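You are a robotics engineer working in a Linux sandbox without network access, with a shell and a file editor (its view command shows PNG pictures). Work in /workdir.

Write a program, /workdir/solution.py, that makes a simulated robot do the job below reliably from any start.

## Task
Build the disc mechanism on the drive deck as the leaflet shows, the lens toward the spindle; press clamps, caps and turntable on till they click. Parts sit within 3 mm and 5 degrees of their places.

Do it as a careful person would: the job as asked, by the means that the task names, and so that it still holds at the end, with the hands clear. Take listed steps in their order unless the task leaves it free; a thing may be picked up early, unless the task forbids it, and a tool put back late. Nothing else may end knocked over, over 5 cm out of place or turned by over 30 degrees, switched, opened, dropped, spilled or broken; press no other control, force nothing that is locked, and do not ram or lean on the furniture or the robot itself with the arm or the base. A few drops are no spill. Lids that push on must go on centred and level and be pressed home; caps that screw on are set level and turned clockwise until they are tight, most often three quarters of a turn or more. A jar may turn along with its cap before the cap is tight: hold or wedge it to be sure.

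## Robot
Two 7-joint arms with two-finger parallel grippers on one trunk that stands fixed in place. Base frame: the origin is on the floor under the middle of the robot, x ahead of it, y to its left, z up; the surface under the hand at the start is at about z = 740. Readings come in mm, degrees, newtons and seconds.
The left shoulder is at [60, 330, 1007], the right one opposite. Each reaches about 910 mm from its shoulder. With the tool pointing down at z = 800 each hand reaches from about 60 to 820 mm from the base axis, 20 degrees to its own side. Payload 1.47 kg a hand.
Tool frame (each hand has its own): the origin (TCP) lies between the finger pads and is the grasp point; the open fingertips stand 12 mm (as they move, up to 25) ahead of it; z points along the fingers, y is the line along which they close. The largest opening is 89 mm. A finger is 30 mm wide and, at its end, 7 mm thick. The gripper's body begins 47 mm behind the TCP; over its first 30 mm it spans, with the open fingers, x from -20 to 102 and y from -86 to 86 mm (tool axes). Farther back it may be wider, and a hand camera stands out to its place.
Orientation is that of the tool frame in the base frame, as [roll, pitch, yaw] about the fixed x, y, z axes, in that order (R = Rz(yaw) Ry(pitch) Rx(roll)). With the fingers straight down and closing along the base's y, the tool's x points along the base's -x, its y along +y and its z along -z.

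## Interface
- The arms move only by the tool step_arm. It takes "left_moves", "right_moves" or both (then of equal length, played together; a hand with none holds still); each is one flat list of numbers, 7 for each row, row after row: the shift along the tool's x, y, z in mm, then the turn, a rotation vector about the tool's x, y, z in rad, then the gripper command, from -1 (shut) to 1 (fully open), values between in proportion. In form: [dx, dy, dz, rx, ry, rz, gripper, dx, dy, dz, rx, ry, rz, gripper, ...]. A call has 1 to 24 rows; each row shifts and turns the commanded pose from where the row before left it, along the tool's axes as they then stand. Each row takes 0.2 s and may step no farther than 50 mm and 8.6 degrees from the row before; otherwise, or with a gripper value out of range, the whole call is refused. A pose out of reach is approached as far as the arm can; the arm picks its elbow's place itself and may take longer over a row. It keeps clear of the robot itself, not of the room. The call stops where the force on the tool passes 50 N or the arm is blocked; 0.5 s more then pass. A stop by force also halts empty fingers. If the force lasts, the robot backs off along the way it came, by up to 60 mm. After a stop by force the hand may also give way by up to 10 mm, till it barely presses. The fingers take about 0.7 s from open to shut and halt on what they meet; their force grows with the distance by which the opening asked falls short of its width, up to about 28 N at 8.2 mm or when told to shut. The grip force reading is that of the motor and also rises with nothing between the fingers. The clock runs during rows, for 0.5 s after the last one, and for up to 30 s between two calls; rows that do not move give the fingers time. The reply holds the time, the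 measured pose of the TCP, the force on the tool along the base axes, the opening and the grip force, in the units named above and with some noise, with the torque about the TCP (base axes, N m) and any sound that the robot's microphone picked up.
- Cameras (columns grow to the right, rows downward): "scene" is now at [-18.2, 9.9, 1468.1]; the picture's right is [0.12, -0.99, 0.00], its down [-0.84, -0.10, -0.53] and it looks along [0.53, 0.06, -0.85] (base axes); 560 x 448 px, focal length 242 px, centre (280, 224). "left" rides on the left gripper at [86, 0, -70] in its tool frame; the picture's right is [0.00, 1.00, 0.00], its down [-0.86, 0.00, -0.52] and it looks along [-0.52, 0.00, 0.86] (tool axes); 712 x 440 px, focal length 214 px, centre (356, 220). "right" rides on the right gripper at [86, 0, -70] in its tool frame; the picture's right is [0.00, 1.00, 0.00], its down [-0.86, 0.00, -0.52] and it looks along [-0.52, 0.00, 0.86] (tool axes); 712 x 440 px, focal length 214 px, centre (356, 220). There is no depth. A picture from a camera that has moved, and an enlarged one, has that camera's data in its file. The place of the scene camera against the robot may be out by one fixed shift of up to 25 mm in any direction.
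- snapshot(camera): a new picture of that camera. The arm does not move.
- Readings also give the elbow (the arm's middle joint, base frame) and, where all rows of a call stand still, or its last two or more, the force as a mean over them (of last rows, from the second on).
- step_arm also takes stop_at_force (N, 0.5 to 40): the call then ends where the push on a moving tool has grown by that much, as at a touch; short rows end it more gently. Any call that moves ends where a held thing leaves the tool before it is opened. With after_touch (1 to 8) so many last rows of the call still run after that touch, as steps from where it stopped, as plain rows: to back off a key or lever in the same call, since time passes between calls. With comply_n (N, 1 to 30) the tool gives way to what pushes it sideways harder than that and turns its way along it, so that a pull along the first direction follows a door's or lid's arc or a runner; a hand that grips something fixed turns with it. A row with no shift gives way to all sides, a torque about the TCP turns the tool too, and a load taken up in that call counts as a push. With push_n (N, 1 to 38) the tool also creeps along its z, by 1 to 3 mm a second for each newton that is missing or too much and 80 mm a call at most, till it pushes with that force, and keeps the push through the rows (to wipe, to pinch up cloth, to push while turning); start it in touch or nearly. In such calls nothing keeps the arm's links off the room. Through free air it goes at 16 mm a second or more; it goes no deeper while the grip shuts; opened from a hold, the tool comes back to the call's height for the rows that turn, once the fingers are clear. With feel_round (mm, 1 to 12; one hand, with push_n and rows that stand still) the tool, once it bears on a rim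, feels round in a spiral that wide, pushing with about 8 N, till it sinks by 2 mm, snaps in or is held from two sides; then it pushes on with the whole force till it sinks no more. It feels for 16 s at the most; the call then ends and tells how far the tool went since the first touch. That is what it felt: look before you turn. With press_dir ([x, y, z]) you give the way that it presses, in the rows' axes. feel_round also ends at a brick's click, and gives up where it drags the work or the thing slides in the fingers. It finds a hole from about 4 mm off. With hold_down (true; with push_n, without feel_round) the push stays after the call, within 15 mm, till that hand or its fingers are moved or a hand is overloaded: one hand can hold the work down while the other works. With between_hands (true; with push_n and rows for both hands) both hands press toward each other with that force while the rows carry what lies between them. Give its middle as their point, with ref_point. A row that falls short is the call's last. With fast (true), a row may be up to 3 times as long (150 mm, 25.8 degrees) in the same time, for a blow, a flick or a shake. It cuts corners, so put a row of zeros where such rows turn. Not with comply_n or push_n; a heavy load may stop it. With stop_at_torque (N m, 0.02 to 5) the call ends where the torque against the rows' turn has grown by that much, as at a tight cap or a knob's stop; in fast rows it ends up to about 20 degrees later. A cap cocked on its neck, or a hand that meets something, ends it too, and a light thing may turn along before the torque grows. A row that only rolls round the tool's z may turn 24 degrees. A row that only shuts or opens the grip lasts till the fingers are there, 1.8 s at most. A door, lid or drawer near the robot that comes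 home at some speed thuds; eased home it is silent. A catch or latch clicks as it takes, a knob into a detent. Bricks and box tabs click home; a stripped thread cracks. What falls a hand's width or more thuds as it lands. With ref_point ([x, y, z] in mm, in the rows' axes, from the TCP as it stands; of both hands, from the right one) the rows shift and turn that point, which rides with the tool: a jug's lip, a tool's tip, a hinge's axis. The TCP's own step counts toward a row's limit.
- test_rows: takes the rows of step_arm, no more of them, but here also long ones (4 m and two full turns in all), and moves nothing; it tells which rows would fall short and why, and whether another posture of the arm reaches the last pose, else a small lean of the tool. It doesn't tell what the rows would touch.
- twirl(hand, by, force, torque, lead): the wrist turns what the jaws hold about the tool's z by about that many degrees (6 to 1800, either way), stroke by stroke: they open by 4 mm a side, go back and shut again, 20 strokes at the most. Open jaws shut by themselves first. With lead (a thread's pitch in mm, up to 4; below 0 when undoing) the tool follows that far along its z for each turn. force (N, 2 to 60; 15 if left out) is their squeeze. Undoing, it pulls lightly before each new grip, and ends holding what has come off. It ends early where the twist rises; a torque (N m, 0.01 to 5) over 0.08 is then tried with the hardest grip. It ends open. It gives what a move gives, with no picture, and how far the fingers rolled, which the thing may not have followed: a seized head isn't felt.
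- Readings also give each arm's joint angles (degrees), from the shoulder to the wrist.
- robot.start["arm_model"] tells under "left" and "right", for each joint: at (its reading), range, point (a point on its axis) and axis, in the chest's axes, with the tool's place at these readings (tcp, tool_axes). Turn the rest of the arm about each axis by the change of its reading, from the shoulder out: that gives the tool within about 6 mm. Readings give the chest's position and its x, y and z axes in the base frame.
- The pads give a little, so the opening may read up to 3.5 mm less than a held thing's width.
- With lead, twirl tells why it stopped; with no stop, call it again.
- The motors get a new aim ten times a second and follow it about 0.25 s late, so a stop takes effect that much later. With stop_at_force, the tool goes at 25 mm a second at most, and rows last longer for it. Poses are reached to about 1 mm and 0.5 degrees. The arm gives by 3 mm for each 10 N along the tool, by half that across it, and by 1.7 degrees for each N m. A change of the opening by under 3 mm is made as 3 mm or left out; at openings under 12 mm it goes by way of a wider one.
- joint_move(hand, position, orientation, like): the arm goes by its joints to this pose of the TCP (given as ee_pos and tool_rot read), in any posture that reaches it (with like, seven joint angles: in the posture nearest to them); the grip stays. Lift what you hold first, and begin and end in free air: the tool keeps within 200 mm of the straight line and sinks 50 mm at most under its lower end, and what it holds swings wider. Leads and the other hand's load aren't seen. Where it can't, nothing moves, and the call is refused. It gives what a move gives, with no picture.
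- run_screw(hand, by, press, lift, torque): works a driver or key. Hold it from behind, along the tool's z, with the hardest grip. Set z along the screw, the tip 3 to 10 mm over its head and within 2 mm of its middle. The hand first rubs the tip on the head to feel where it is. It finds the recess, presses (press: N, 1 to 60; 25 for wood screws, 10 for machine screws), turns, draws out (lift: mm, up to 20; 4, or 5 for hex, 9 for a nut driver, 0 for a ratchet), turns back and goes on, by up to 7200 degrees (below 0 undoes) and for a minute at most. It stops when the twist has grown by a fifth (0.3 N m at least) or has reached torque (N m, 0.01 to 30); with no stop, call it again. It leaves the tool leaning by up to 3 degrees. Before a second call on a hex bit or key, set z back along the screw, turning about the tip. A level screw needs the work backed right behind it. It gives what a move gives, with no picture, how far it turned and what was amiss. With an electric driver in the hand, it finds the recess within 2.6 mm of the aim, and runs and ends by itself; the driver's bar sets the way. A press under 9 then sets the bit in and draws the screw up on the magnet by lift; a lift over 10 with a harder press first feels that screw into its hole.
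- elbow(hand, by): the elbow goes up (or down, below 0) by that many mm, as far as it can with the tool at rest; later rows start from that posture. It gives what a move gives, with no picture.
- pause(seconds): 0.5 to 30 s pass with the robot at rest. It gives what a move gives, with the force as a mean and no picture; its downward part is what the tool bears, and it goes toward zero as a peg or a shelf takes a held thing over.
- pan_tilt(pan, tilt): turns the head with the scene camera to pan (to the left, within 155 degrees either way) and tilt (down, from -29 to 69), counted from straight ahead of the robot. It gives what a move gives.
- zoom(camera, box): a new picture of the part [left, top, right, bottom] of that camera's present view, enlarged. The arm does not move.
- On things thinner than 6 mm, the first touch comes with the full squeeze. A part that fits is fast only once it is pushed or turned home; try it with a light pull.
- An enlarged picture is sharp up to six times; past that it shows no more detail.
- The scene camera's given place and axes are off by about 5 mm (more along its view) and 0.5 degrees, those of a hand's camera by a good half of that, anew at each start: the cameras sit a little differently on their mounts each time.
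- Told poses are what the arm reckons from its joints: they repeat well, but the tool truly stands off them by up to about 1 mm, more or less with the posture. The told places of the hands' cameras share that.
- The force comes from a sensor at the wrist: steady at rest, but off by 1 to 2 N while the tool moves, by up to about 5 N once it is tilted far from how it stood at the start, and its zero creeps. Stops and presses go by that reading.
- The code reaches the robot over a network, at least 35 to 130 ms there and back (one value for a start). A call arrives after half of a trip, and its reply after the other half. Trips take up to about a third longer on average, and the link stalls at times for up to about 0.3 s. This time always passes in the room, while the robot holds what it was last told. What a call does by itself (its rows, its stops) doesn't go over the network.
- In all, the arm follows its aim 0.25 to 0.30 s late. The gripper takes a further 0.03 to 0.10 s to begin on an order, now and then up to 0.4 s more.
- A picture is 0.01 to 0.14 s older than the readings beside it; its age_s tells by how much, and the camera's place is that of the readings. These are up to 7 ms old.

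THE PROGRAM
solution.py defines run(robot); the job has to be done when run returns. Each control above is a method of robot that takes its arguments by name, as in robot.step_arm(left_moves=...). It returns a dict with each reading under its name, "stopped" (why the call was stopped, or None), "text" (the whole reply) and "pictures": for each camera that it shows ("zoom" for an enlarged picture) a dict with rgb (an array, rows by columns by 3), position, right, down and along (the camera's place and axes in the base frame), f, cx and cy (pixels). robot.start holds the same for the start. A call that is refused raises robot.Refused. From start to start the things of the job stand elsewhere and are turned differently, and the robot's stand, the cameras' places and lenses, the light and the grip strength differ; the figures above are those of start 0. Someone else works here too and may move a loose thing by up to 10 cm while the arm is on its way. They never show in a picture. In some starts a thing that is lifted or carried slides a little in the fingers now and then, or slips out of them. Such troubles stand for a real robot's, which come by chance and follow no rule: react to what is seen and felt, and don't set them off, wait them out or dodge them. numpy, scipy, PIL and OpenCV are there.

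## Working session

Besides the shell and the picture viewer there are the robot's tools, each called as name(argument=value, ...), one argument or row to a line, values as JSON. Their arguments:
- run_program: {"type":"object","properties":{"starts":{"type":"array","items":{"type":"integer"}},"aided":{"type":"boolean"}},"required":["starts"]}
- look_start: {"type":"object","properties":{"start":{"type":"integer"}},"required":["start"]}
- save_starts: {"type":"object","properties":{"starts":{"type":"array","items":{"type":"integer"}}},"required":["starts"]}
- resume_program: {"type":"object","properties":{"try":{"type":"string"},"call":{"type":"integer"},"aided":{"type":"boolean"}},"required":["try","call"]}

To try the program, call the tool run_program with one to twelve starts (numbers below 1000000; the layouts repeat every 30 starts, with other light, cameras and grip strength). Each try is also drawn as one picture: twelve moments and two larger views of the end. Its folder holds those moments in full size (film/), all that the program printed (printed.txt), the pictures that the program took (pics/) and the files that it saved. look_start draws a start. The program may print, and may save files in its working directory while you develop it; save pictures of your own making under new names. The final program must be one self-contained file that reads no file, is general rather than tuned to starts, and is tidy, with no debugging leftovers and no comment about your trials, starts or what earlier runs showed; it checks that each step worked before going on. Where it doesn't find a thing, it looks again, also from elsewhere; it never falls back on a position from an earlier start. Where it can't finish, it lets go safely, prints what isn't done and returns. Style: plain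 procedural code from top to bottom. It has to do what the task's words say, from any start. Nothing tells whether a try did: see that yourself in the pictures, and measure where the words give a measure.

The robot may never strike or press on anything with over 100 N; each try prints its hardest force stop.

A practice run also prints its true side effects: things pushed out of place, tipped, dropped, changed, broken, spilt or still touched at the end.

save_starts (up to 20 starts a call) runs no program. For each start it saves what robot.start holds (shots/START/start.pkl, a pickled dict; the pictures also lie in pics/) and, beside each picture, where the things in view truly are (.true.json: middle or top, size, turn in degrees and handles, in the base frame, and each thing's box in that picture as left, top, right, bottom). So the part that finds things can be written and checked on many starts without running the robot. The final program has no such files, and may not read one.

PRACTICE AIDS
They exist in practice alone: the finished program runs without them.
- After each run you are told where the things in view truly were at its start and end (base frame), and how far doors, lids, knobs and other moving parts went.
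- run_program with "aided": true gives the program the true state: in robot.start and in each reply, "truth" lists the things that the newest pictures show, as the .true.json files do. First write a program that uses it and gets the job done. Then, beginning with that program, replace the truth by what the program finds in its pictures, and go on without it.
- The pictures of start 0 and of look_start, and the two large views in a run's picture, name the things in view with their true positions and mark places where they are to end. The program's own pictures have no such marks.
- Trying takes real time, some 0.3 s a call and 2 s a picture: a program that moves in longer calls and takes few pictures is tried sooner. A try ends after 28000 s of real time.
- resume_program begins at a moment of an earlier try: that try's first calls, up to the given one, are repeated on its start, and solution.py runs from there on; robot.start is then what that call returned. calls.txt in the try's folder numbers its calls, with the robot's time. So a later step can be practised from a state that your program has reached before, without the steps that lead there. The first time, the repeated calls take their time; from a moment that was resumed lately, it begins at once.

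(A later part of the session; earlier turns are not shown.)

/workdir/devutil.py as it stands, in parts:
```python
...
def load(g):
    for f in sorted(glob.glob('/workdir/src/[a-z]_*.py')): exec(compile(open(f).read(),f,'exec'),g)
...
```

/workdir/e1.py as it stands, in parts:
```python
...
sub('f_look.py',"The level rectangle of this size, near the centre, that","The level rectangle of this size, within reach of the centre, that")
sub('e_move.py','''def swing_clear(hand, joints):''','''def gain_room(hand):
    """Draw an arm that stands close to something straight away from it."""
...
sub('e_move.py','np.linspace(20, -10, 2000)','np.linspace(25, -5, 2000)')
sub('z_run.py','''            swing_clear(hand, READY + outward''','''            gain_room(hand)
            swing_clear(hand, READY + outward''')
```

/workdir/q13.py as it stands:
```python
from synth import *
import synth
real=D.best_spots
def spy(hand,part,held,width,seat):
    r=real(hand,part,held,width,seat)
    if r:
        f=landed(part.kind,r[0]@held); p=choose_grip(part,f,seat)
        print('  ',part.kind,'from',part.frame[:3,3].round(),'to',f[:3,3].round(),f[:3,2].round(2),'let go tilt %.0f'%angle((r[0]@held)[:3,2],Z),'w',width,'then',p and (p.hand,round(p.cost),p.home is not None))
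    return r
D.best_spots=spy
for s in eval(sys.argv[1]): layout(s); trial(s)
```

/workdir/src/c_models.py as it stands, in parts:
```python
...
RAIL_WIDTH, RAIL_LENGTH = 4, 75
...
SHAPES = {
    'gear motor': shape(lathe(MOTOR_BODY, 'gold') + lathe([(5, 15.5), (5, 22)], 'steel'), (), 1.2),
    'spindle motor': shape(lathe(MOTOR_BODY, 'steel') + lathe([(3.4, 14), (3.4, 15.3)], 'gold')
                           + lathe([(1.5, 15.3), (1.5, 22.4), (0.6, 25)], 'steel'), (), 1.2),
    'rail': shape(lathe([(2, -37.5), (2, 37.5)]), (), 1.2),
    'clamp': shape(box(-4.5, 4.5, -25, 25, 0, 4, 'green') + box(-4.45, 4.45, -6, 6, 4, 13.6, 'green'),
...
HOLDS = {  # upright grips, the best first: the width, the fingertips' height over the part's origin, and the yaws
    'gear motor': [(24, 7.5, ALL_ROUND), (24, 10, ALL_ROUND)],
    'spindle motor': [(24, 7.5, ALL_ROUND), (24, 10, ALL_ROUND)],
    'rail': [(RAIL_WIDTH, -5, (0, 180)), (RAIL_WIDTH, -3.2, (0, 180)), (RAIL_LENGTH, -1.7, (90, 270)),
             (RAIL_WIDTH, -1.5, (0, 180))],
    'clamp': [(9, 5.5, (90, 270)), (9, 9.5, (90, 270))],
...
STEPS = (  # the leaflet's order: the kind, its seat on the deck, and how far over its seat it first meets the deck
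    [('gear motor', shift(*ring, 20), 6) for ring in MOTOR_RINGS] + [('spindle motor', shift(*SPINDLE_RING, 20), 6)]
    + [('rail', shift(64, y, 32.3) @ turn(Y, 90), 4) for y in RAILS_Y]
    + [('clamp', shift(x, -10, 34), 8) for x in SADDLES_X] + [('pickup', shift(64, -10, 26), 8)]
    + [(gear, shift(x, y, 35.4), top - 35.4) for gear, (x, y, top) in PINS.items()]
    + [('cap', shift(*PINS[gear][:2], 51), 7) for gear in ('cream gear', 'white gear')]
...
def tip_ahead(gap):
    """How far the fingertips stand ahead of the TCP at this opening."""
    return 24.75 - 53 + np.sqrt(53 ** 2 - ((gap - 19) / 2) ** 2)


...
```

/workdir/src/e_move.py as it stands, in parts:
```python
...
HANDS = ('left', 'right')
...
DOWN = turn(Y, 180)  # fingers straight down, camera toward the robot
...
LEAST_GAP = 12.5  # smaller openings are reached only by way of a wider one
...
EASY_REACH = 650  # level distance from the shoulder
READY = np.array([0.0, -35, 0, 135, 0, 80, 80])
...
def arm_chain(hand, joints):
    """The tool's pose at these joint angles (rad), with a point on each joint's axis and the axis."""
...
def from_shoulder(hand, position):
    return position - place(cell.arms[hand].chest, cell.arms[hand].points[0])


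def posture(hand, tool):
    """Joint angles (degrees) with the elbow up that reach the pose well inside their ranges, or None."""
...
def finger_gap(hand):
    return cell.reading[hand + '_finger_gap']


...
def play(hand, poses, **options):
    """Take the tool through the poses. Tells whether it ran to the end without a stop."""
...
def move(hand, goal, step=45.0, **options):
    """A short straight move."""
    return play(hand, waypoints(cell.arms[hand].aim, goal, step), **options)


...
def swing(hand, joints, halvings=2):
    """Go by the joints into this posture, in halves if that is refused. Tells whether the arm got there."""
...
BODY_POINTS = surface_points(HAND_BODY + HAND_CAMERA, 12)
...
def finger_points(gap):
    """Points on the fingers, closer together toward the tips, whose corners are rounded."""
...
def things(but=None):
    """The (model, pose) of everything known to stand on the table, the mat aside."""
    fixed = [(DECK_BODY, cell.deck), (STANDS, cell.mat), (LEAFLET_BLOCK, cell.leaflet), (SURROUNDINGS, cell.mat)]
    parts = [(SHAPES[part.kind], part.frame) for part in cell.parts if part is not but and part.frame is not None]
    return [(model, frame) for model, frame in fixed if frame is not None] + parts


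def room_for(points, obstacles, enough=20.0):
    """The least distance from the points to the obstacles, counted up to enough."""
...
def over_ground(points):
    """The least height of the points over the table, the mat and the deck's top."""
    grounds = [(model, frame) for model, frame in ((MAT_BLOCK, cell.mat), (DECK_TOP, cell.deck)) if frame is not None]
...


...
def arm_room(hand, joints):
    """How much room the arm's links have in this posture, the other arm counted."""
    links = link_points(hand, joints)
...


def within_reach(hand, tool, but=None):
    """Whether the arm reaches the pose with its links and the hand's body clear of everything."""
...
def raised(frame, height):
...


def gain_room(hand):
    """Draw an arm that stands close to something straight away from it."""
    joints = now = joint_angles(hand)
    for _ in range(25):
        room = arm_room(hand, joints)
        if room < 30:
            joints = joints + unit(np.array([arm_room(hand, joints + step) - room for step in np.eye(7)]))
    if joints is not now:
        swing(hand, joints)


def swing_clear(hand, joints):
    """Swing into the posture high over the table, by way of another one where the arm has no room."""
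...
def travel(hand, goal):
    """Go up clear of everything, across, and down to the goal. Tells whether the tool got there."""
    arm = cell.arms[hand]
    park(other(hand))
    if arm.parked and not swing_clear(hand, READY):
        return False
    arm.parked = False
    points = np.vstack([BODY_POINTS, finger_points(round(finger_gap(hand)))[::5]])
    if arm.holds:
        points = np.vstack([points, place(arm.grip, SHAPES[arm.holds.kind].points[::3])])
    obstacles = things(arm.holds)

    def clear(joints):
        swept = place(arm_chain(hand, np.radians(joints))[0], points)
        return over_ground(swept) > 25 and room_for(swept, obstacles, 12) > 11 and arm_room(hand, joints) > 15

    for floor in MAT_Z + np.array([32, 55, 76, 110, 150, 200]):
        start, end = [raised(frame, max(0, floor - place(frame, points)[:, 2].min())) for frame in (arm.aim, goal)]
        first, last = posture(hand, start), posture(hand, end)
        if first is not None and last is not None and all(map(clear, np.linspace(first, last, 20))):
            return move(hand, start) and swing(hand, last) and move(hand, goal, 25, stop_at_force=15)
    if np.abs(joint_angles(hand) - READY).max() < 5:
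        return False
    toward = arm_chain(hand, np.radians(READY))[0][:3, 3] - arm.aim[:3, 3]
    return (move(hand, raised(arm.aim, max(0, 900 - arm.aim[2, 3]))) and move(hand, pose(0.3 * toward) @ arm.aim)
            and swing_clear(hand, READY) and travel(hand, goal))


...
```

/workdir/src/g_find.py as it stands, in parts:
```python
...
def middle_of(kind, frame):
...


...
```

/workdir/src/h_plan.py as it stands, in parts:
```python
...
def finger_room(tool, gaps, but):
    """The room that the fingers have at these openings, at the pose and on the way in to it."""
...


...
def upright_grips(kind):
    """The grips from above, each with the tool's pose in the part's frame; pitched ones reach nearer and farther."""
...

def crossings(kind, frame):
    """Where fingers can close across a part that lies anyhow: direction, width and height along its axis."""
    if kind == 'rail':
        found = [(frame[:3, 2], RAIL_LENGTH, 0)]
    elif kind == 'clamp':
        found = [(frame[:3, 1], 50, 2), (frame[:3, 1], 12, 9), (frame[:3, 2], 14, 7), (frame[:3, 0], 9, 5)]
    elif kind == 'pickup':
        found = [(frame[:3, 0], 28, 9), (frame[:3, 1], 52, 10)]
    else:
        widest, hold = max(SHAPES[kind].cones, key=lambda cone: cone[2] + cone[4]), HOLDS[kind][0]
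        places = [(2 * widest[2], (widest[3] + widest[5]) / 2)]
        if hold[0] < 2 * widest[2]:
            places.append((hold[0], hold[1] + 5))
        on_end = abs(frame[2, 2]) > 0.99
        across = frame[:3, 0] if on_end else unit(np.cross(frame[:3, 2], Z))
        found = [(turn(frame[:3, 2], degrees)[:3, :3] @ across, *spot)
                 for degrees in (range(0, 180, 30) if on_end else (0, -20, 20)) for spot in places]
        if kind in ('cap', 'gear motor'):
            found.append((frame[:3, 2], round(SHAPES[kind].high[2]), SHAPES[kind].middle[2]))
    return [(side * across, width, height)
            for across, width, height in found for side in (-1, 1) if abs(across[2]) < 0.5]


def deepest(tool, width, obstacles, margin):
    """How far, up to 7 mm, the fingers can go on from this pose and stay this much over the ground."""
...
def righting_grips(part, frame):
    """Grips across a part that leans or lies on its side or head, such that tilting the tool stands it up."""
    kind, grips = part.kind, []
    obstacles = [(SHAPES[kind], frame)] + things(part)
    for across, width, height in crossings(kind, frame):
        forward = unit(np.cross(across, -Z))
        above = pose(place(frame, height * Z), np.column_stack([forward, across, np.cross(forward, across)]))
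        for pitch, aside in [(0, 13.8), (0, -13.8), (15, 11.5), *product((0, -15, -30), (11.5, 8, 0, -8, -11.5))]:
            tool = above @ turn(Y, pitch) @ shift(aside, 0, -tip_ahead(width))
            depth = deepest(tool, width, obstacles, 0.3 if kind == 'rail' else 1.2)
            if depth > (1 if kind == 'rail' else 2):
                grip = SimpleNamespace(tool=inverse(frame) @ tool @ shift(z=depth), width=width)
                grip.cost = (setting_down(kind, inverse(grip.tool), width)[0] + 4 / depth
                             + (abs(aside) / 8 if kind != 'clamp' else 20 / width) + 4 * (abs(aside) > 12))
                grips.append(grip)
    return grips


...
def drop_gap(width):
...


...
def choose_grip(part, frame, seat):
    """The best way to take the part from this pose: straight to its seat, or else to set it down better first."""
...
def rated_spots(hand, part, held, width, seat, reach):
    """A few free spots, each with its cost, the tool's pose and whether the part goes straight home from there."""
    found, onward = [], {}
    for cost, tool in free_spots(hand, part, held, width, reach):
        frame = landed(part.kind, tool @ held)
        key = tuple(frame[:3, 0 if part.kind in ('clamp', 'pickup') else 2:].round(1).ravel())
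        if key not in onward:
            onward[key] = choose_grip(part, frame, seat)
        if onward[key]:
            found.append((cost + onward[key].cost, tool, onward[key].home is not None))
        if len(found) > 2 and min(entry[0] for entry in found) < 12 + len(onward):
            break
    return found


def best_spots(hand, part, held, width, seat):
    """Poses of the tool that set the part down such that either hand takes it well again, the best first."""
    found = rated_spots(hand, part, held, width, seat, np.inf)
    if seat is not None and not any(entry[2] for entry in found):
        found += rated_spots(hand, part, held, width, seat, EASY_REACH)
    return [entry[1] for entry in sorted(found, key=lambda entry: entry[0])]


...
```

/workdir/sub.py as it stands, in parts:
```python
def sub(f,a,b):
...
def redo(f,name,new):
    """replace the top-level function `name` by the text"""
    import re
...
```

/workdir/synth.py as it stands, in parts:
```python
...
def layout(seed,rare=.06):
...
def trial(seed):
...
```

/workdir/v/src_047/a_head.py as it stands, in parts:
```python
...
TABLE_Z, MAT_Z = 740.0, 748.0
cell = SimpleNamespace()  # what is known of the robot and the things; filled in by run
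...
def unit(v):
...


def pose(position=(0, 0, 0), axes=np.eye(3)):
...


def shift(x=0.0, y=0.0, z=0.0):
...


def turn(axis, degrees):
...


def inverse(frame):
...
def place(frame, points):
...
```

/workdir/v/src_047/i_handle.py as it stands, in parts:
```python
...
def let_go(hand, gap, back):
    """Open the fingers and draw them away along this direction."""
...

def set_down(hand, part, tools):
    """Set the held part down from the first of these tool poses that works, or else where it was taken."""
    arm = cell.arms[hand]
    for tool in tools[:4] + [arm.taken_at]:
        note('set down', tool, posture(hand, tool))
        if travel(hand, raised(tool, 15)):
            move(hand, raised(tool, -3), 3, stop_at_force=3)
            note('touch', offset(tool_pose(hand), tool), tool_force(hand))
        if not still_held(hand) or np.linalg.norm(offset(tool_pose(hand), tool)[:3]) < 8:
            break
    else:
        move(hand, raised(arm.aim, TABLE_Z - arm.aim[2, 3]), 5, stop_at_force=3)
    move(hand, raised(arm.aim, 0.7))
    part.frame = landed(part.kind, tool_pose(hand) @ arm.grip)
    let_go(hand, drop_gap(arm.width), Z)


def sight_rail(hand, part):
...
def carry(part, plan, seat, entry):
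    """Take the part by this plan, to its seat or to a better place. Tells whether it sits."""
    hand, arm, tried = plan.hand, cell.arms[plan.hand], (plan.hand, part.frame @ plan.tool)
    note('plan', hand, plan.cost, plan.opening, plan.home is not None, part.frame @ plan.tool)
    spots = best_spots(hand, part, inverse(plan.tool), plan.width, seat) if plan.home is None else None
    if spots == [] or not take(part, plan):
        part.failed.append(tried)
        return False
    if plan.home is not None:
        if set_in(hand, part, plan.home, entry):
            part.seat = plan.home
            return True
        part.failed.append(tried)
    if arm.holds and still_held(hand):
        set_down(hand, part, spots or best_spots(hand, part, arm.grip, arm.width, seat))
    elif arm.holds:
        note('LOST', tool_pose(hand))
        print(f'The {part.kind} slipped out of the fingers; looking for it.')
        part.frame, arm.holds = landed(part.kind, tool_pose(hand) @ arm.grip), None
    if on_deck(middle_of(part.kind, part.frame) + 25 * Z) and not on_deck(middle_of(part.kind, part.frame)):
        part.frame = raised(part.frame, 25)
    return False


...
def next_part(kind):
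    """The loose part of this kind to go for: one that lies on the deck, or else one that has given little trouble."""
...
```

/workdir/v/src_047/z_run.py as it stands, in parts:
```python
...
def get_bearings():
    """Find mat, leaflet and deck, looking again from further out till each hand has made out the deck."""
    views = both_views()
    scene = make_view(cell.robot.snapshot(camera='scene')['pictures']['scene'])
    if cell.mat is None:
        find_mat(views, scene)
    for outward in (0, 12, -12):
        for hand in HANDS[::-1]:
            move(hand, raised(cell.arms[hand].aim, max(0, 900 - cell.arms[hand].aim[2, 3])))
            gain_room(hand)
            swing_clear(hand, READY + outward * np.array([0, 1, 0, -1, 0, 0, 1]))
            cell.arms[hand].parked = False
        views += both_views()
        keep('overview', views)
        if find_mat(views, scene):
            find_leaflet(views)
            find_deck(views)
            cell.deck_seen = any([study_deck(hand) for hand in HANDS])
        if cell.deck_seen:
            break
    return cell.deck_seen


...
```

```bash
cd /workdir && export OMP_NUM_THREADS=1 OPENBLAS_NUM_THREADS=1 && pkill -f synth.py; cp o1.txt v/synth_a1.txt; cp o2.txt v/synth_a2.txt; tail -8 o1.txt | cut -c1-170; cat > q14.py <<'E'
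from synth import *
from collections import Counter
def advance(seed,i):
    f='v/syn_%d_%d.pkl'%(seed,i); layout(seed)
    if os.path.exists(f): cell.parts=pickle.load(open(f,'rb'))
    else:
        for k,seat,e in STEPS[:i]:
            p=next_part(k); p.seat=seat; p.frame=cell.deck@seat
    cell.seatings={}; return next_part(STEPS[i][0]),STEPS[i][1]
def why(hand,tool,part):
    for n,t in (('',tool),('up ',raised(tool@shift(z=-25),30))):
        body=place(t,BODY_POINTS)
        if over_ground(body)<8: return n+'body ground'
        if room_for(body,things(part),8)<6: return n+'body '+('leaflet' if room_for(body,things(part)[2:3],8)<6 else 'thing')
        if posture(hand,t) is None: return n+'posture'
        if not within_reach(hand,t,part): return n+'links'
    return 'ok'
if __name__=='__main__':
  for seed,i in eval(sys.argv[1]):
    p,seat=advance(seed,i); c=Counter()
    for g in [g for g in upright_grips(p.kind) if (p.frame@g.tool)[2,2]<-.75]+righting_grips(p,p.frame):
        t=p.frame@g.tool; room,h=finger_room(t,(g.width,max(g.width+5,LEAST_GAP)),p)
        for hand in HANDS: c[hand[0],g.width,'fingers' if room<=.8 else 'height' if h<={4:-.9,75:-.2}.get(g.width,.3) else why(hand,t,p)]+=1
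    m=middle_of(p.kind,p.frame)
    print(seed,p.kind,'mat',place(inverse(cell.mat),m).round(),'deck',place(inverse(cell.deck),m).round(),'leaf',place(inverse(cell.leaflet),m).round(),'r',[round(np.linalg.norm(from_shoulder(h,m)[:2])) for h in HANDS],'\n  ',dict(c))
E
python3 q14.py "(103,3),(121,5),(124,5),(150,12),(162,6),(189,4)"
```

```text
    1 gear motor at [607, -291, 759] tilt 0 seat [691.  87.] 46s: r16 l14
148 deck [527. 138.] -92 35s
149 deck [496. -49.] -174 43s 
    5 clamp at [261, -321, 752] tilt 90 seat [465. -42.] 11s: r31 r24 r5
150 deck [403. 171.] 26 364s 
    FAIL 12 cap at [207, 466, 746] tilt 0 seat [335. 145.] 314s: none none none none none none none none none none none none
151 deck [563. -10.] 4 48s 
    5 clamp at [689, -340, 752] tilt 73 seat [593. -18.] 12s: r37 r25 r6
103 rail mat [-155. -397.   -6.] deck [-515.  135.   -6.] leaf [-308. -439. -181.] r [778, 217] 
   {('l', 4, 'height'): 164, ('r', 4, 'height'): 164, ('l', 4, 'fingers'): 18, ('r', 4, 'fingers'): 18, ('l', 75, 'height'): 6, ('r', 75, 'height'): 6, ('l', 75, 'fingers'): 6, ('r', 75, 'fingers'): 6, ('l', 75, 'posture'): 6, ('r', 75, 'posture'): 6, ('l', 4, 'posture'): 28, ('r', 4, 'posture'): 28}
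121 clamp mat [ 162. -130.    5.] deck [195.  87.   5.] leaf [-29. -62.  -8.] r [818, 672] 
   {('l', 14, 'body leaflet'): 2, ('r', 14, 'body leaflet'): 2, ('l', 14, 'height'): 2, ('r', 14, 'height'): 2, ('l', 14, 'body ground'): 1, ('r', 14, 'body ground'): 1}
124 clamp mat [ 163. -118.    3.] deck [132. 148.   3.] leaf [ -35. -101.  -13.] r [768, 777] 
   {('l', 50, 'body leaflet'): 2, ('r', 50, 'body leaflet'): 2, ('l', 14, 'posture'): 1, ('r', 14, 'posture'): 1}
150 cap mat [-123.  389.   -2.] deck [-45. 351.  -2.] leaf [-281.  428. -161.] r [200, 809] 
   {('l', 13, 'height'): 260, ('r', 13, 'height'): 260, ('l', 13, 'posture'): 181, ('r', 13, 'posture'): 180, ('r', np.float64(13.0), 'links'): 1}
162 clamp mat [ -42. -234.    4.] deck [ 210. -136.    4.] leaf [-217. -168. -117.] r [728, 318] 
   {('l', 50, 'up posture'): 4, ('r', 50, 'posture'): 9, ('l', 50, 'posture'): 14, ('l', 50, 'ok'): 4, ('r', 50, 'up links'): 1, ('r', 50, 'ok'): 12, ('l', 12, 'ok'): 4, ('r', 12, 'posture'): 2, ('r', 12, 'ok'): 2, ('l', 14, 'ok'): 8, ('r', 14, 'ok'): 22, ('l', 14, 'posture'): 12, ('l', 14, 'up posture'): 2}
189 rail mat [153. -87.   2.] deck [151. -58.   2.] leaf [ -62. -183.  -30.] r [802, 742] 
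   {('l', 4, 'height'): 82, ('r', 4, 'height'): 82, ('l', 4, 'fingers'): 48, ('r', 4, 'fingers'): 48, ('l', 4, 'posture'): 80, ('r', 4, 'posture'): 80, ('l', 75, 'fingers'): 14, ('r', 75, 'fingers'): 14, ('l', 75, 'posture'): 2, ('r', 75, 'posture'): 2}
```

```bash
cd /workdir && export OMP_NUM_THREADS=1 OPENBLAS_NUM_THREADS=1 && (python3 q13.py 162, > o1.txt 2>&1 &) ; cat > q15.py <<'E'
from q14 import *
m=pickle.load(open('shots/22/start.pkl','rb'))['arm_model']['left']; print(np.round(m['range']))
layout(1)
for z in (760,800,860,900):
    for pitch in (0,-20,-30,20):
        ok=[(r,posture('left',shift(60+r,330,z)@turn(Z,180)@DOWN@turn(Y,pitch))) for r in range(80,900,4)]; ok=[o for o in ok if o[1] is not None]
        print(z,pitch,ok[0][0],ok[0][1].round(),ok[-1][0],ok[-1][1].round())
for seed in (121,124):
    p,seat=advance(seed,5); print((inverse(cell.mat)@p.frame).round(2))
    obstacles=[(SHAPES['clamp'],p.frame)]+things(p)
    for across,width,height in crossings('clamp',p.frame):
        forward=unit(np.cross(across,-Z)); above=pose(place(p.frame,height*Z),np.column_stack([forward,across,np.cross(forward,across)]))
        print(width,[round(deepest(above@turn(Y,a)@shift(b,0,-tip_ahead(width)),width,obstacles,1.2),1) for a,b in [(0,13.8),(0,-13.8),(15,11.5),*product((0,-15,-30),(11.5,8,0,-8,-11.5))]])
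E
python3 q15.py | sed 's/np.float64//g'; sleep 45; cat o1.txt
```

```text
[[-175.  175.]
 [-116.  118.]
 [-175.  175.]
 [  -3.  181.]
 [-175.  175.]
 [ -95.  178.]
 [-175.  175.]]
760 0 228 [  0. -17.   0. 177.   0.  20.   0.] 724 [-0. 77.  0. 28.  0. 75.  0.]
760 -20 136 [  0. -22.   0. 178.   0.  44.   0.] 632 [-0. 72.  0. 35.  0. 93.  0.]
760 -30 92 [  0. -20.  -0. 178.   0.  52.   0.] 588 [ -0.  73.   0.  34.   0. 102.   0.]
760 20 300 [  0.  -2.  -0. 178.   0. -16.   0.] 800 [-0. 77.  0. 34. -0. 48.  0.]
800 0 224 [  0. -32.   0. 177.   0.  35.   0.] 720 [-0. 70.  0. 35.  0. 75.  0.]
800 -20 128 [  0. -38.   0. 178.   0.  60.   0.] 632 [-0. 71.  0. 31.  0. 98.  0.]
800 -30 88 [  0. -34.   0. 177.   0.  67.   0.] 588 [ -0.  72.   0.  31.   0. 107.   0.]
800 20 308 [  0. -17.   0. 177.   0.  -1.   0.] 804 [-0. 77.  0. 28. -0. 55.  0.]
860 0 188 [  0. -60.  -0. 178.   0.  62.   0.] 716 [-0. 67.  0. 30.  0. 83.  0.]
860 -20 88 [  0. -66.   0. 178.   0.  88.   0.] 624 [ -0.  65.   0.  32.   0. 103.   0.]
860 -30 80 [  0. -50.   0. 173.   0.  87.   0.] 580 [ -0.  65.   0.  33.   0. 112.   0.]
860 20 296 [  0. -40.  -0. 177.   0.  23.   0.] 800 [-0. 70.  0. 32. -0. 58.  0.]
900 0 132 [  0. -86.   0. 178.   0.  88.   0.] 708 [-0. 63.  0. 31.  0. 86.  0.]
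900 -20 80 [  0. -70.   0. 173.   0.  98.   0.] 616 [ -0.  62.   0.  32.   0. 107.   0.]
900 -30 80 [  0. -54.   0. 168.   0.  96.   0.] 572 [ -0.  61.   0.  34.   0. 115.   0.]
900 20 272 [  0. -58.  -0. 177.   0.  40.   0.] 796 [-0. 68.  0. 29.  0. 63.  0.]
[[  -0.54   -0.62    0.56  157.93]
 [   0.      0.67    0.74 -135.25]
 [  -0.84    0.4    -0.36    7.11]
 [   0.      0.      0.      1.  ]]
50 [(-0.3), (-4.9), (-0.0), (-0.3), (-0.3), (-0.3), (-0.3), (-2.9), (-4.7), (-3.9), (-2.0), (-0.1), (-0.0), (-9.7), (-8.1), (-4.4), (-0.7), (-0.4)]
50 [(-1.3), (-0.3), (-0.0), (-3.1), (-1.8), (-0.3), (-0.3), (-0.3), (-4.7), (-3.9), (-2.0), (-0.1), (-0.0), (-9.7), (-8.1), (-4.4), (-0.7), (-0.4)]
12 [(-19.9), (-2.3), (-10.4), (-18.6), (-16.5), (-0.2), (-0.9), (-1.8), (-0.4), (-0.3), (-22.5), (-18.1), (-16.0), (-5.3), (-3.7), (-0.0), (-30.0), (-26.0)]
12 [(-2.3), (-19.9), (-16.0), (-1.8), (-0.9), (-0.2), (-16.5), (-18.6), (-5.5), (-3.4), (-2.9), (-9.3), (-10.4), (-7.3), (-4.6), (-0.0), (-2.5), (-2.8)]
14 [(-5.7), (-2.2), (3.9), (-4.0), (-2.5), (-0.8), (-1.4), (-2.2), (-0.2), (-16.1), (-8.9), (-2.8), (-0.0), (-4.5), (-2.9), (-0.4), (-15.7), (-12.7)]
14 [(-2.2), (-5.7), (-0.0), (-2.2), (-1.4), (-0.8), (-1.5), (-4.0), (-6.1), (-4.0), (-2.8), (4.8), (3.9), (-7.3), (-4.5), (-4.6), (2.3), (5.9)]
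[[  -0.37   -0.51   -0.78  167.92]
 [   0.     -0.84    0.55 -121.96]
 [  -0.93    0.2     0.31    1.16]
 [   0.      0.      0.      1.  ]]
50 [(-3.3), (-5.8), (2.3), (-0.9), (-0.2), (1.9), (-1.5), (-4.1), (-3.2), (-2.3), (-0.3), (-0.6), (-2.3), (-8.7), (-6.9), (-3.0), (-0.0), (1.6)]
50 [(-5.8), (-0.1), (-2.3), (-4.1), (-1.5), (1.9), (-0.8), (-1.2), (-3.2), (-2.3), (-0.3), (1.1), (2.3), (-8.7), (-6.9), (-3.0), (-0.0), (-6.4)]
12 [(-0.3), (-0.3), (1.9), (-0.3), (-0.3), (-0.5), (-1.0), (-1.3), (-5.7), (-4.2), (-0.1), (-0.0), (-0.8), (-8.1), (-5.8), (-0.6), (-0.0), (-0.3)]
12 [(-0.3), (-0.3), (-0.8), (-1.3), (-1.0), (-0.5), (-0.3), (-0.3), (-0.9), (-2.2), (-1.5), (-1.1), (1.9), (-3.2), (-1.5), (-5.0), (-0.5), (-0.1)]
14 [(-11.7), (-0.5), (-3.1), (-10.6), (-8.9), (-7.7), (-0.8), (-1.5), (-0.2), (-0.2), (-13.8), (-8.5), (-6.6), (-5.2), (-3.6), (-1.0), (-16.8), (-12.9)]
14 [(-0.5), (-11.7), (-6.6), (-1.5), (-0.8), (-7.8), (-8.9), (-10.6), (-2.9), (-0.7), (-0.6), (-2.2), (-3.1), (-5.2), (-3.6), (-2.5), (2.9), (0.7)]
```

```bash
cd /workdir && sleep 20; cut -c1-170 o1.txt
```

```text
   clamp from [ 302. -412.  752.] to [ 389. -447.  748.] [-0. -0.  1.] let go tilt 45 w 50 then ('right', 5, True)
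   clamp from [ 385. -326.  752.] to [ 391. -282.  748.] [ 0. -0.  1.] let go tilt 30 w 12 then ('right', 6, True)
   clamp from [ 385. -326.  753.] to [ 391. -282.  748.] [ 0. -0.  1.] let go tilt 30 w 12 then ('right', 6, True)
   clamp from [ 385. -326.  753.] to [ 391. -282.  748.] [ 0. -0.  1.] let go tilt 30 w 12 then ('right', 6, True)
   clamp from [ 385. -326.  753.] to [ 391. -282.  748.] [ 0. -0.  1.] let go tilt 30 w 12 then ('right', 6, True)
   clamp from [ 385. -326.  753.] to [ 391. -282.  748.] [ 0. -0.  1.] let go tilt 30 w 12 then ('right', 6, True)
   clamp from [ 385. -326.  753.] to [ 391. -282.  748.] [ 0. -0.  1.] let go tilt 30 w 12 then ('right', 6, True)
   clamp from [ 385. -326.  753.] to [ 391. -282.  748.] [ 0. -0.  1.] let go tilt 30 w 12 then ('right', 6, True)
   clamp from [ 385. -326.  753.] to [ 391. -282.  748.] [ 0. -0.  1.] let go tilt 30 w 12 then ('right', 6, True)
   clamp from [ 385. -326.  753.] to [ 391. -282.  748.] [ 0. -0.  1.] let go tilt 30 w 12 then ('right', 6, True)
   clamp from [ 385. -326.  753.] to [ 391. -282.  748.] [ 0. -0.  1.] let go tilt 30 w 12 then ('right', 6, True)
   clamp from [ 385. -326.  753.] to [ 391. -282.  748.] [ 0. -0.  1.] let go tilt 30 w 12 then ('right', 6, True)
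   clamp from [ 385. -326.  753.] to [ 391. -282.  748.] [ 0. -0.  1.] let go tilt 30 w 12 then ('right', 6, True)
162 deck [ 559. -152.] -103 57s 
    FAIL 6 clamp at [378, -325, 752] tilt 90 seat [ 527. -245.] 20s: l28 l28 l28 l28 l28 l28 l28 l28 l28 l28 l28 l28
```

```bash
cd /workdir && export OMP_NUM_THREADS=1 OPENBLAS_NUM_THREADS=1 && cat > q16.py <<'E'
from synth import *
import synth
real=D.travel; depth=[0]
def spy(hand,goal):
    arm=cell.arms[hand]; aim=arm.aim; depth[0]+=1; r=real(hand,goal); depth[0]-=1
    if not r and depth[0]==0:
        points=np.vstack([BODY_POINTS,finger_points(round(finger_gap(hand)))[::5]]); obstacles=things(arm.holds); out=[]
        if arm.holds: points=np.vstack([points,place(arm.grip,SHAPES[arm.holds.kind].points[::3])])
        for a in (aim,arm.aim):
          for floor in MAT_Z+np.array([32,55,76,110,150,200]):
            start,end=[raised(f,max(0,floor-place(f,points)[:,2].min())) for f in (a,goal)]
            first,last=posture(hand,start),posture(hand,end)
            if first is None or last is None: out.append('first' if first is None else 'last'); continue
            w=''
            for j in np.linspace(first,last,20):
                s=place(arm_chain(hand,np.radians(j))[0],points)
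                w+='g' if over_ground(s)<=25 else 'L' if room_for(s,obstacles[2:3],12)<=11 else 'o' if room_for(s,obstacles,12)<=11 else 'a' if arm_room(hand,j)<=15 else '.'
            out.append(w)
          out.append('\n       ')
        print('  fail',hand,aim[:3,3].round(),'->',goal[:3,3].round(),'cam',goal[:2,0].round(1),'\n       ',*out)
    return r
D.travel=synth.travel=spy
for s in eval(sys.argv[1]): layout(s); trial(s)
E
(python3 q16.py 183,0,162 > o1.txt 2>&1 &); python3 q16.py 114,179,105 | grep -v '^ *$'; sleep 15; grep -v '^ *$' o1.txt | head -32
```

```text
  fail left [733.  70. 801.] -> [ 589. -116.  843.] cam [ 0.7 -0.7] 
        ..ggggg...........oo ..................oo first first first first 
        ..ggggg...........oo ..................oo first first first first 
114 deck [614. -50.] 77 38s 
    12 cap at [735, 67, 754] tilt 0 seat [ 592. -119.] 17s: l8 NOWAYSEAT l7
  fail right [ 731. -257.  800.] -> [514. 268. 818.] cam [-0.1  1. ] 
        ..............gggggg last last last last last 
        ...................g last last last last last 
179 deck [540. 174.] 82 68s 
    1 gear motor at [728, -257, 751] tilt 0 seat [515. 265.] 42s: r14 NOWAYSEAT l15
  fail right [573. 243. 822.] -> [ 649. -173.  828.] cam [ 0.7 -0.7] 
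        oo.................. o................... first first first first 
        oo.................. o................... first first first first 
  fail right [573. 243. 822.] -> [ 689. -178.  828.] cam [ 0.3 -0.9] 
        oo.................. o................... first first first first 
        oo.................. o................... first first first first 
  fail right [573. 243. 822.] -> [ 612. -189.  828.] cam [ 1.  -0.2] 
        oo.................. o................... first first first first 
        oo.................. o................... first first first first 
  fail right [573. 243. 822.] -> [ 623. -181.  828.] cam [-0.2 -1. ] 
        oo.................. o................... first first first first 
        oo.................. o................... first first first first 
  fail right [573. 243. 822.] -> [ 588. -222.  828.] cam [0.9 0.3] 
        o................... o................... first first first first 
        o................... o................... first first first first 
  fail right [573. 243. 822.] -> [ 663. -172.  828.] cam [-0.7 -0.7] 
        oo.................. o................... first first first first 
        oo.................. o................... first first first first 
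  fail right [573. 243. 822.] -> [ 583. -262.  828.] cam [0.7 0.7] 
        o................... o................... first first first first 
        o................... o................... first first first first 
  fail right [573. 243. 822.] -> [ 599. -299.  828.] cam [0.2 1. ] 
        o................... o................... first first first first 
        o................... o................... first first first first 
  fail right [573. 243. 822.] -> [ 727. -291.  828.] cam [-0.3  0.9] 
        o................... o................... first first first first 
        o................... o................... first first first first 
  fail right [573. 243. 822.] -> [ 738. -253.  828.] cam [-0.7  0.7] 
        o................... o................... first first first first 
        o................... o................... first first first first 
  fail right [573. 243. 822.] -> [ 649. -173.  868.] cam [ 0.7 -0.7] 
        oo.................. o................... first first first first 
        oo.................. o................... first first first first 
  fail right [573. 243. 822.] -> [ 689. -178.  868.] cam [ 0.3 -0.9] 
        oo.................. o................... first first first first 
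        oo.................. o................... first first first first 
  fail right [573. 243. 822.] -> [ 612. -189.  868.] cam [ 1.  -0.2] 
        o................... o................... first first first first 
        o................... o................... first first first first 
  fail right [573. 243. 822.] -> [ 623. -181.  868.] cam [-0.2 -1. ] 
        oo.................. o................... first first first first 
        oo.................. o................... first first first first 
  fail right [573. 243. 822.] -> [ 588. -222.  868.] cam [0.9 0.3] 
        o................... o................... first first first first 
        o................... o................... first first first first 
  fail right [573. 243. 822.] -> [ 663. -172.  868.] cam [-0.7 -0.7] 
        oo.................. o................... first first first first 
        oo.................. o................... first first first first 
  fail right [573. 243. 822.] -> [ 583. -262.  868.] cam [0.7 0.7] 
        o................... o................... first first first first 
        o................... o................... first first first first 
  fail right [573. 243. 822.] -> [ 599. -299.  868.] cam [0.2 1. ] 
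        o................... o................... first first first first 
        o................... o................... first first first first 
  fail right [573. 243. 822.] -> [ 727. -291.  868.] cam [-0.3  0.9] 
        o................... o................... first first first first 
        o................... o................... first first first first 
  fail right [573. 243. 822.] -> [ 738. -253.  868.] cam [-0.7  0.7] 
        o................... o................... first first first first 
        o................... o................... first first first first 
  fail right [573. 243. 822.] -> [ 649. -173.  918.] cam [ 0.7 -0.7] 
        o................... o................... first first first first 
        o................... o................... first first first first 
  fail right [573. 243. 822.] -> [ 689. -178.  918.] cam [ 0.3 -0.9] 
        o................... o................... first first first first 
        o................... o................... first first first first 
  fail right [573. 243. 822.] -> [ 612. -189.  918.] cam [ 1.  -0.2] 
        o................... o................... first first first first 
        o................... o................... first first first first 
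  fail right [573. 243. 822.] -> [ 623. -181.  918.] cam [-0.2 -1. ] 
        o................... o................... first first first first 
        o................... o................... first first first first 
  fail right [573. 243. 822.] -> [ 588. -222.  918.] cam [0.9 0.3] 
        o................... o................... first first first first 
        o................... o................... first first first first 
  fail right [573. 243. 822.] -> [ 663. -172.  918.] cam [-0.7 -0.7] 
        o................... o................... first first first first 
        o................... o................... first first first first 
  fail right [573. 243. 822.] -> [ 583. -262.  918.] cam [0.7 0.7] 
        o................... o................... first first first first 
        o................... o................... first first first first 
  fail right [573. 243. 822.] -> [ 599. -299.  918.] cam [0.2 1. ] 
        o................... o................... first first first first 
        o................... o................... first first first first 
  fail right [573. 243. 822.] -> [ 727. -291.  918.] cam [-0.3  0.9] 
        o................... o................... first first first first 
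        o................... o................... first first first first 
  fail right [573. 243. 822.] -> [ 738. -253.  918.] cam [-0.7  0.7] 
        o................... o................... first first first first 
        o................... o................... first first first first 
  fail right [573. 243. 822.] -> [ 660. -264.  812.] cam [ 0.7 -0.7] 
        .o.................. .o.................. first first first first 
        .o.................. .o.................. first first first first 
  fail right [573. 243. 822.] -> [ 738. -255.  828.] cam [-0.7  0.7] 
        .o.................. .o.................. first first first first 
        .o.................. .o.................. first first first first 
  fail right [573. 243. 822.] -> [ 725. -293.  828.] cam [-0.3  1. ] 
        .o.................. .o.................. first first first first 
        .o.................. .o.................. first first first first 
  fail right [573. 243. 822.] -> [ 598. -297.  828.] cam [0.2 1. ] 
        .o.................. .o.................. first first first first 
        .o.................. .o.................. first first first first 
  fail right [573. 243. 822.] -> [ 583. -260.  828.] cam [0.7 0.7] 
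        .o.................. .o.................. first first first first 
        .o.................. .o.................. first first first first 
  fail right [573. 243. 822.] -> [ 665. -172.  828.] cam [-0.7 -0.7] 
        .o.................. .o.................. first first first first 
        .o.................. .o.................. first first first first 
  fail right [573. 243. 822.] -> [ 589. -220.  828.] cam [1.  0.3] 
        .o.................. .o.................. first first first first 
        .o.................. .o.................. first first first first 
  fail right [573. 243. 822.] -> [ 626. -180.  828.] cam [-0.2 -1. ] 
        .o.................. .o.................. first first first first 
        .o.................. .o.................. first first first first 
  fail right [573. 243. 822.] -> [ 614. -188.  828.] cam [ 1.  -0.2] 
        .o.................. .o.................. first first first first 
        .o.................. .o.................. first first first first 
  fail right [573. 243. 822.] -> [ 691. -178.  828.] cam [ 0.3 -1. ] 
        .o.................. .o.................. first first first first 
        .o.................. .o.................. first first first first 
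  fail right [573. 243. 822.] -> [ 651. -173.  828.] cam [ 0.7 -0.7] 
        .o.................. .o.................. first first first first 
        .o.................. .o.................. first first first first 
  fail right [573. 243. 822.] -> [ 738. -255.  868.] cam [-0.7  0.7] 
        .o.................. .o.................. first first first first 
        .o.................. .o.................. first first first first 
  fail right [573. 243. 822.] -> [ 725. -293.  868.] cam [-0.3  1. ] 
        .o.................. .o.................. first first first first 
        .o.................. .o.................. first first first first 
  fail left [687. 579. 794.] -> [601. 488. 790.] cam [0.5 0.1] 
        .gggggggggggggggggg. ...gggggggggggggg... ......gggggggg...... first first first 
        .gggggggggggggggggg. ...gggggggggggggg... ......gggggggg...... first first first 
  fail left [687. 579. 794.] -> [622. 459. 790.] cam [0.5 0.1] 
        ..ggggggggggggggggg. ....ggggggggggggg... .......ggggggg...... first first first 
        ..ggggggggggggggggg. ....ggggggggggggg... .......ggggggg...... first first first 
  fail left [687. 579. 794.] -> [561. 486. 790.] cam [0.5 0.1] 
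        .gggggggggggggggggg. ...ggggggggggggggg.. ......ggggggggg..... first first first 
        .gggggggggggggggggg. ...ggggggggggggggg.. ......ggggggggg..... first first first 
  fail left [687. 579. 794.] -> [504. -72. 790.] cam [ 0.4 -0.4] 
        ..ggggggggggggggggg. ....ggggggggggggg... .....LLgggggg.g..... first first first 
        ..ggggggggggggggggg. ....ggggggggggggg... .....LLgggggg.g..... first first first 
105 deck [562. 140.] 94 87s 
    7 pickup at [660, -250, 754] tilt 14 seat [568. 205.] 12s: NOVIEW r11 NOWAY r15
  fail left [708.  14. 791.] -> [531. 109. 814.] cam [ 1.  -0.3] 
        .................ooo .................oo. first first first first 
        .................ooo .................oo. first first first first 
  fail right [ 756. -157.  811.] -> [512. 115. 829.] cam [0.3 1. ] 
        ..............gggggg ...............oooo. first first first first 
        ..............gggggg ...............oooo. first first first first 
  fail right [ 758. -161.  811.] -> [512. 115. 829.] cam [0.3 1. ] 
        ..............gggggg ...............oooo. first first first first 
        ..............gggggg ...............oooo. first first first first 
  fail right [ 758. -161.  811.] -> [512. 115. 829.] cam [0.3 1. ] 
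        ..............gggggg ...............oooo. first first first first 
        ..............gggggg ...............oooo. first first first first 
183 deck [541. 173.] -108 71s 
    3 rail at [708, 14, 750] tilt 90 seat [531. 109.] 8s: l12 NOWAYSEAT r12 
    5 clamp at [808, -226, 752] tilt 90 seat [522. 147.] 14s: r37 r25 r6 
    7 pickup at [756, -157, 758] tilt 0 seat [512. 115.] 6s: r7 NOWAYSEAT r9 NOWAYSEAT r12 NOWAYSEAT r15
  fail left [779. 307. 795.] -> [502.  45. 832.] cam [ 0.9 -0.4] 
        ...............ooo.. ...............ooo.. first first first first 
        ...............ooo.. ...............ooo.. first first first first 
0 deck [502.  37.] -172 30s 
    14 turntable at [778, 303, 747] tilt 0 seat [498.  47.] 5s: l8 NOWAYSEAT l5
  fail left [ 365. -322.  800.] -> [ 386. -272.  794.] cam [ 0.3 -0.4] 
        .gggggggggggggggggg. .....ggggggggggg.... first first first first 
        .gggggggggggggggggg. .....ggggggggggg.... first first first first 
  fail left [ 365. -322.  800.] -> [ 375. -311.  794.] cam [ 0.3 -0.4] 
        .gggggggggggggggggg. .....ggggggggggg.... first first first first 
        .gggggggggggggggggg. .....ggggggggggg.... first first first first 
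  fail left [ 365. -322.  800.] -> [ 374. -352.  794.] cam [ 0.3 -0.4] 
        .gggggggggggggggggg. .....gggggggggg..... first first first first 
        .gggggggggggggggggg. .....gggggggggg..... first first first first 
  fail left [ 365. -322.  800.] -> [ 385. -272.  794.] cam [ 0.3 -0.4] 
        .gggggggggggggggggg. .....ggggggggggg.... first first first first 
```

```bash
cd /workdir && export OMP_NUM_THREADS=1 OPENBLAS_NUM_THREADS=1 && python3 - <<'E'
from sub import *
sub('e_move.py','''def gain_room(hand):''','''def way_up(hand, tool, height):
    """Poses from this one up by the height: straight up, but toward the shoulder where the arm's reach ends."""
    inward, poses = pose(-8 * unit(from_shoulder(hand, tool[:3, 3]) * [1, 1, 0])), [tool]
    count = int(np.ceil(height / 25))
    for _ in range(count):
        above = raised(poses[-1], height / count)
        stretched = posture(hand, above) is None and posture(hand, inward @ above) is not None
        poses.append(inward @ above if stretched else above)
    return poses


def rise_clear(hand):
    aim = cell.arms[hand].aim
    return play(hand, way_up(hand, aim, 900 - aim[2, 3])[1:])


def gain_room(hand):''')
sub('e_move.py','''        start, end = [raised(frame, max(0, floor - place(frame, points)[:, 2].min())) for frame in (arm.aim, goal)]
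        first, last = posture(hand, start), posture(hand, end)
''','''        up, down = [way_up(hand, frame, floor - place(frame, points)[:, 2].min()) for frame in (arm.aim, goal)]
        first, last = posture(hand, up[-1]), posture(hand, down[-1])
''')
sub('e_move.py','return move(hand, start) and swing(hand, last) and move(hand, goal, 25, stop_at_force=15)','return play(hand, up[1:]) and swing(hand, last) and play(hand, down[::-1][1:], stop_at_force=15)')
sub('e_move.py','''    return (move(hand, raised(arm.aim, max(0, 900 - arm.aim[2, 3]))) and move(hand, pose(0.3 * toward) @ arm.aim)
            and swing_clear(hand, READY) and travel(hand, goal))
''','''    return (rise_clear(hand) and move(hand, pose(0.3 * toward) @ arm.aim) and swing_clear(hand, READY)
            and travel(hand, goal))
''')
sub('e_move.py','''        move(hand, raised(arm.aim, max(0, 900 - arm.aim[2, 3])))
        arm.parked''','''        rise_clear(hand)
        arm.parked''')
sub('z_run.py','move(hand, raised(cell.arms[hand].aim, max(0, 900 - cell.arms[hand].aim[2, 3])))','rise_clear(hand)')
redo('h_plan.py','crossings','''def crossings(kind, frame):
    """Where fingers can close across a part that lies anyhow: the direction, the width and the point of the part."""
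    if kind == 'rail':
        found = [(frame[:3, 2], RAIL_LENGTH, 0 * Z)]
    elif kind == 'clamp':
        found = [(frame[:3, 1], 50, 2 * Z), (frame[:3, 1], 12, 9 * Z), (frame[:3, 2], 14, 7 * Z),
                 (frame[:3, 0], 9, 5 * Z), (frame[:3, 2], 4.2, (0, 20, 2)), (frame[:3, 2], 4.2, (0, -20, 2))]
    elif kind == 'pickup':
        found = [(frame[:3, 0], 28, 9 * Z), (frame[:3, 1], 52, 10 * Z)]
    else:
        widest, hold = max(SHAPES[kind].cones, key=lambda cone: cone[2] + cone[4]), HOLDS[kind][0]
        places = [(2 * widest[2], (widest[3] + widest[5]) / 2 * Z)]
        if hold[0] < 2 * widest[2]:
            places.append((hold[0], (hold[1] + 5) * Z))
        on_end = abs(frame[2, 2]) > 0.99
        across = frame[:3, 0] if on_end else unit(np.cross(frame[:3, 2], Z))
        found = [(turn(frame[:3, 2], degrees)[:3, :3] @ across, *spot)
                 for degrees in (range(0, 180, 30) if on_end else (0, -20, 20)) for spot in places]
        if kind in ('cap', 'gear motor'):
            found.append((frame[:3, 2], round(SHAPES[kind].high[2]), SHAPES[kind].middle[2] * Z))
    return [(side * across, width, point) for across, width, point in found for side in (-1, 1) if abs(across[2]) < 0.5]
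''')
sub('h_plan.py','for across, width, height in crossings(kind, frame):','for across, width, point in crossings(kind, frame):')
sub('h_plan.py','above = pose(place(frame, height * Z), np','above = pose(place(frame, point), np')
sub('i_handle.py','''def set_down(hand, part, tools):
    """Set the held part down from the first of these tool poses that works, or else where it was taken."""''','''def set_down(hand, part, tools):
    """Set the held part down from the first of these tool poses that works, or else where it was taken."""''')
sub('i_handle.py','''        set_down(hand, part, spots or best_spots(hand, part, arm.grip, arm.width, seat))
''','''        set_down(hand, part, spots or best_spots(hand, part, arm.grip, arm.width, seat))
        if spots and np.allclose(arm.aim[:3, :3], arm.taken_at[:3, :3], atol=0.03):  # it may only have been put back
            part.failed.append(tried)
''')
E
(python3 synth.py 183,0,162,121,124 > o1.txt 2>&1 &); python3 synth.py 114,179,105,120,147,37; sleep 5; cat o1.txt
```

```text
114 deck [614. -50.] 77 29s
179 deck [540. 174.] 82 31s
105 deck [562. 140.] 94 75s
120 deck [631. -80.] 72 69s 
    9 orange gear at [765, 4, 755] tilt 0 seat [ 646. -157.] 17s: NOVIEW l12
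147 deck [625. 156.] -70 90s 
    1 gear motor at [607, -291, 759] tilt 0 seat [691.  87.] 44s: r16 l14
37 deck [542. 120.] 80 45s
183 deck [541. 173.] -108 60s 
    5 clamp at [808, -226, 752] tilt 90 seat [522. 147.] 18s: r37 r25 r6
0 deck [502.  37.] -172 27s
162 deck [ 559. -152.] -103 40s
121 deck [571.  -4.] -73 148s 
    5 clamp at [711, -165, 753] tilt 111 seat [570. -36.] 102s: r41 r36 r40 l25 l6
124 deck [614. 145.] -91 49s 
    FAIL 5 clamp at [759, 10, 751] tilt 72 seat [603. 115.] 12s: none none none none none none none none none none none none
```

```bash
cd /workdir && export OMP_NUM_THREADS=1 OPENBLAS_NUM_THREADS=1 && python3 - <<'E'
from sub import *
sub('i_handle.py','''        set_down(hand, part, spots or best_spots(hand, part, arm.grip, arm.width, seat))
        if spots and np.allclose(arm.aim[:3, :3], arm.taken_at[:3, :3], atol=0.03):  # it may only have been put back
            part.failed.append(tried)
''','''        if not set_down(hand, part, spots or best_spots(hand, part, arm.grip, arm.width, seat)) and spots:
            part.failed.append(tried)
''')
sub('i_handle.py','''    """Set the held part down from the first of these tool poses that works, or else where it was taken."""''','''    """Set the held part down from one of these tool poses, or else where it was taken. Tells whether one worked."""''')
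sub('i_handle.py','''    let_go(hand, drop_gap(arm.width), Z)
''','''    let_go(hand, drop_gap(arm.width), Z)
    return tool is not arm.taken_at
''')
sub('h_plan.py','''        if key not in onward:
            onward[key] = choose_grip(part, frame, seat)
        if onward[key]:
            found.append((cost + onward[key].cost''','''        if key in onward:  # the grip found for another spot may not do here
            cost += 2
        else:
            onward[key] = choose_grip(part, frame, seat)
        if onward[key]:
            found.append((cost + onward[key].cost''')
E
(python3 q13.py 121, > o1.txt 2>&1 &); python3 q13.py 125,126; sleep 15; cat o1.txt
```

```text
   clamp from [746. -51. 752.] to [ 704. -115.  752.] [ 1. -0.  0.] let go tilt 70 w 50 then ('right', 24, False)
   clamp from [ 704. -115.  753.] to [ 709. -205.  748.] [0. 0. 1.] let go tilt 30 w 50 then ('right', 5, True)
   clamp from [ 547. -267.  752.] to [563.  95. 752.] [ 0.5  -0.87 -0.  ] let go tilt 60 w 12 then ('right', 24, False)
   clamp from [563.  95. 753.] to [566.  99. 748.] [ 0. -0.  1.] let go tilt 30 w 50 then ('right', 5, True)
125 deck [549. -43.] -9 60s 
    5 clamp at [740, -50, 752] tilt 90 seat [577. -57.] 18s: r32 r24 r5 
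    6 clamp at [540, -267, 752] tilt 90 seat [644. -68.] 18s: r31 r24 r5
   clamp from [ 384. -357.  752.] to [ 459. -426.  748.] [-0. -0.  1.] let go tilt 30 w 50 then ('right', 5, True)
   clamp from [ 505. -348.  752.] to [627.  32. 752.] [0.87 0.5  0.  ] let go tilt 55 w 50 then ('right', 24, False)
   clamp from [627.  32. 753.] to [653.  31. 748.] [ 0. -0.  1.] let go tilt 30 w 50 then ('right', 5, True)
126 deck [ 575. -133.] -20 47s 
    6 clamp at [508, -342, 752] tilt 90 seat [ 664. -175.] 16s: r30 r24 r5
```

```bash
cd /workdir && export OMP_NUM_THREADS=1 OPENBLAS_NUM_THREADS=1 && python3 - <<'E'
from sub import *
sub('h_plan.py','''        found += rated_spots(hand, part, held, width, seat, EASY_REACH)
''','''        found += [(cost + 3, tool) for cost, tool, _ in rated_spots(hand, part, held, width, seat, EASY_REACH)]
''')
E
sleep 20; cat o1.txt; python3 build.py dev
```

```text
(no output)
```

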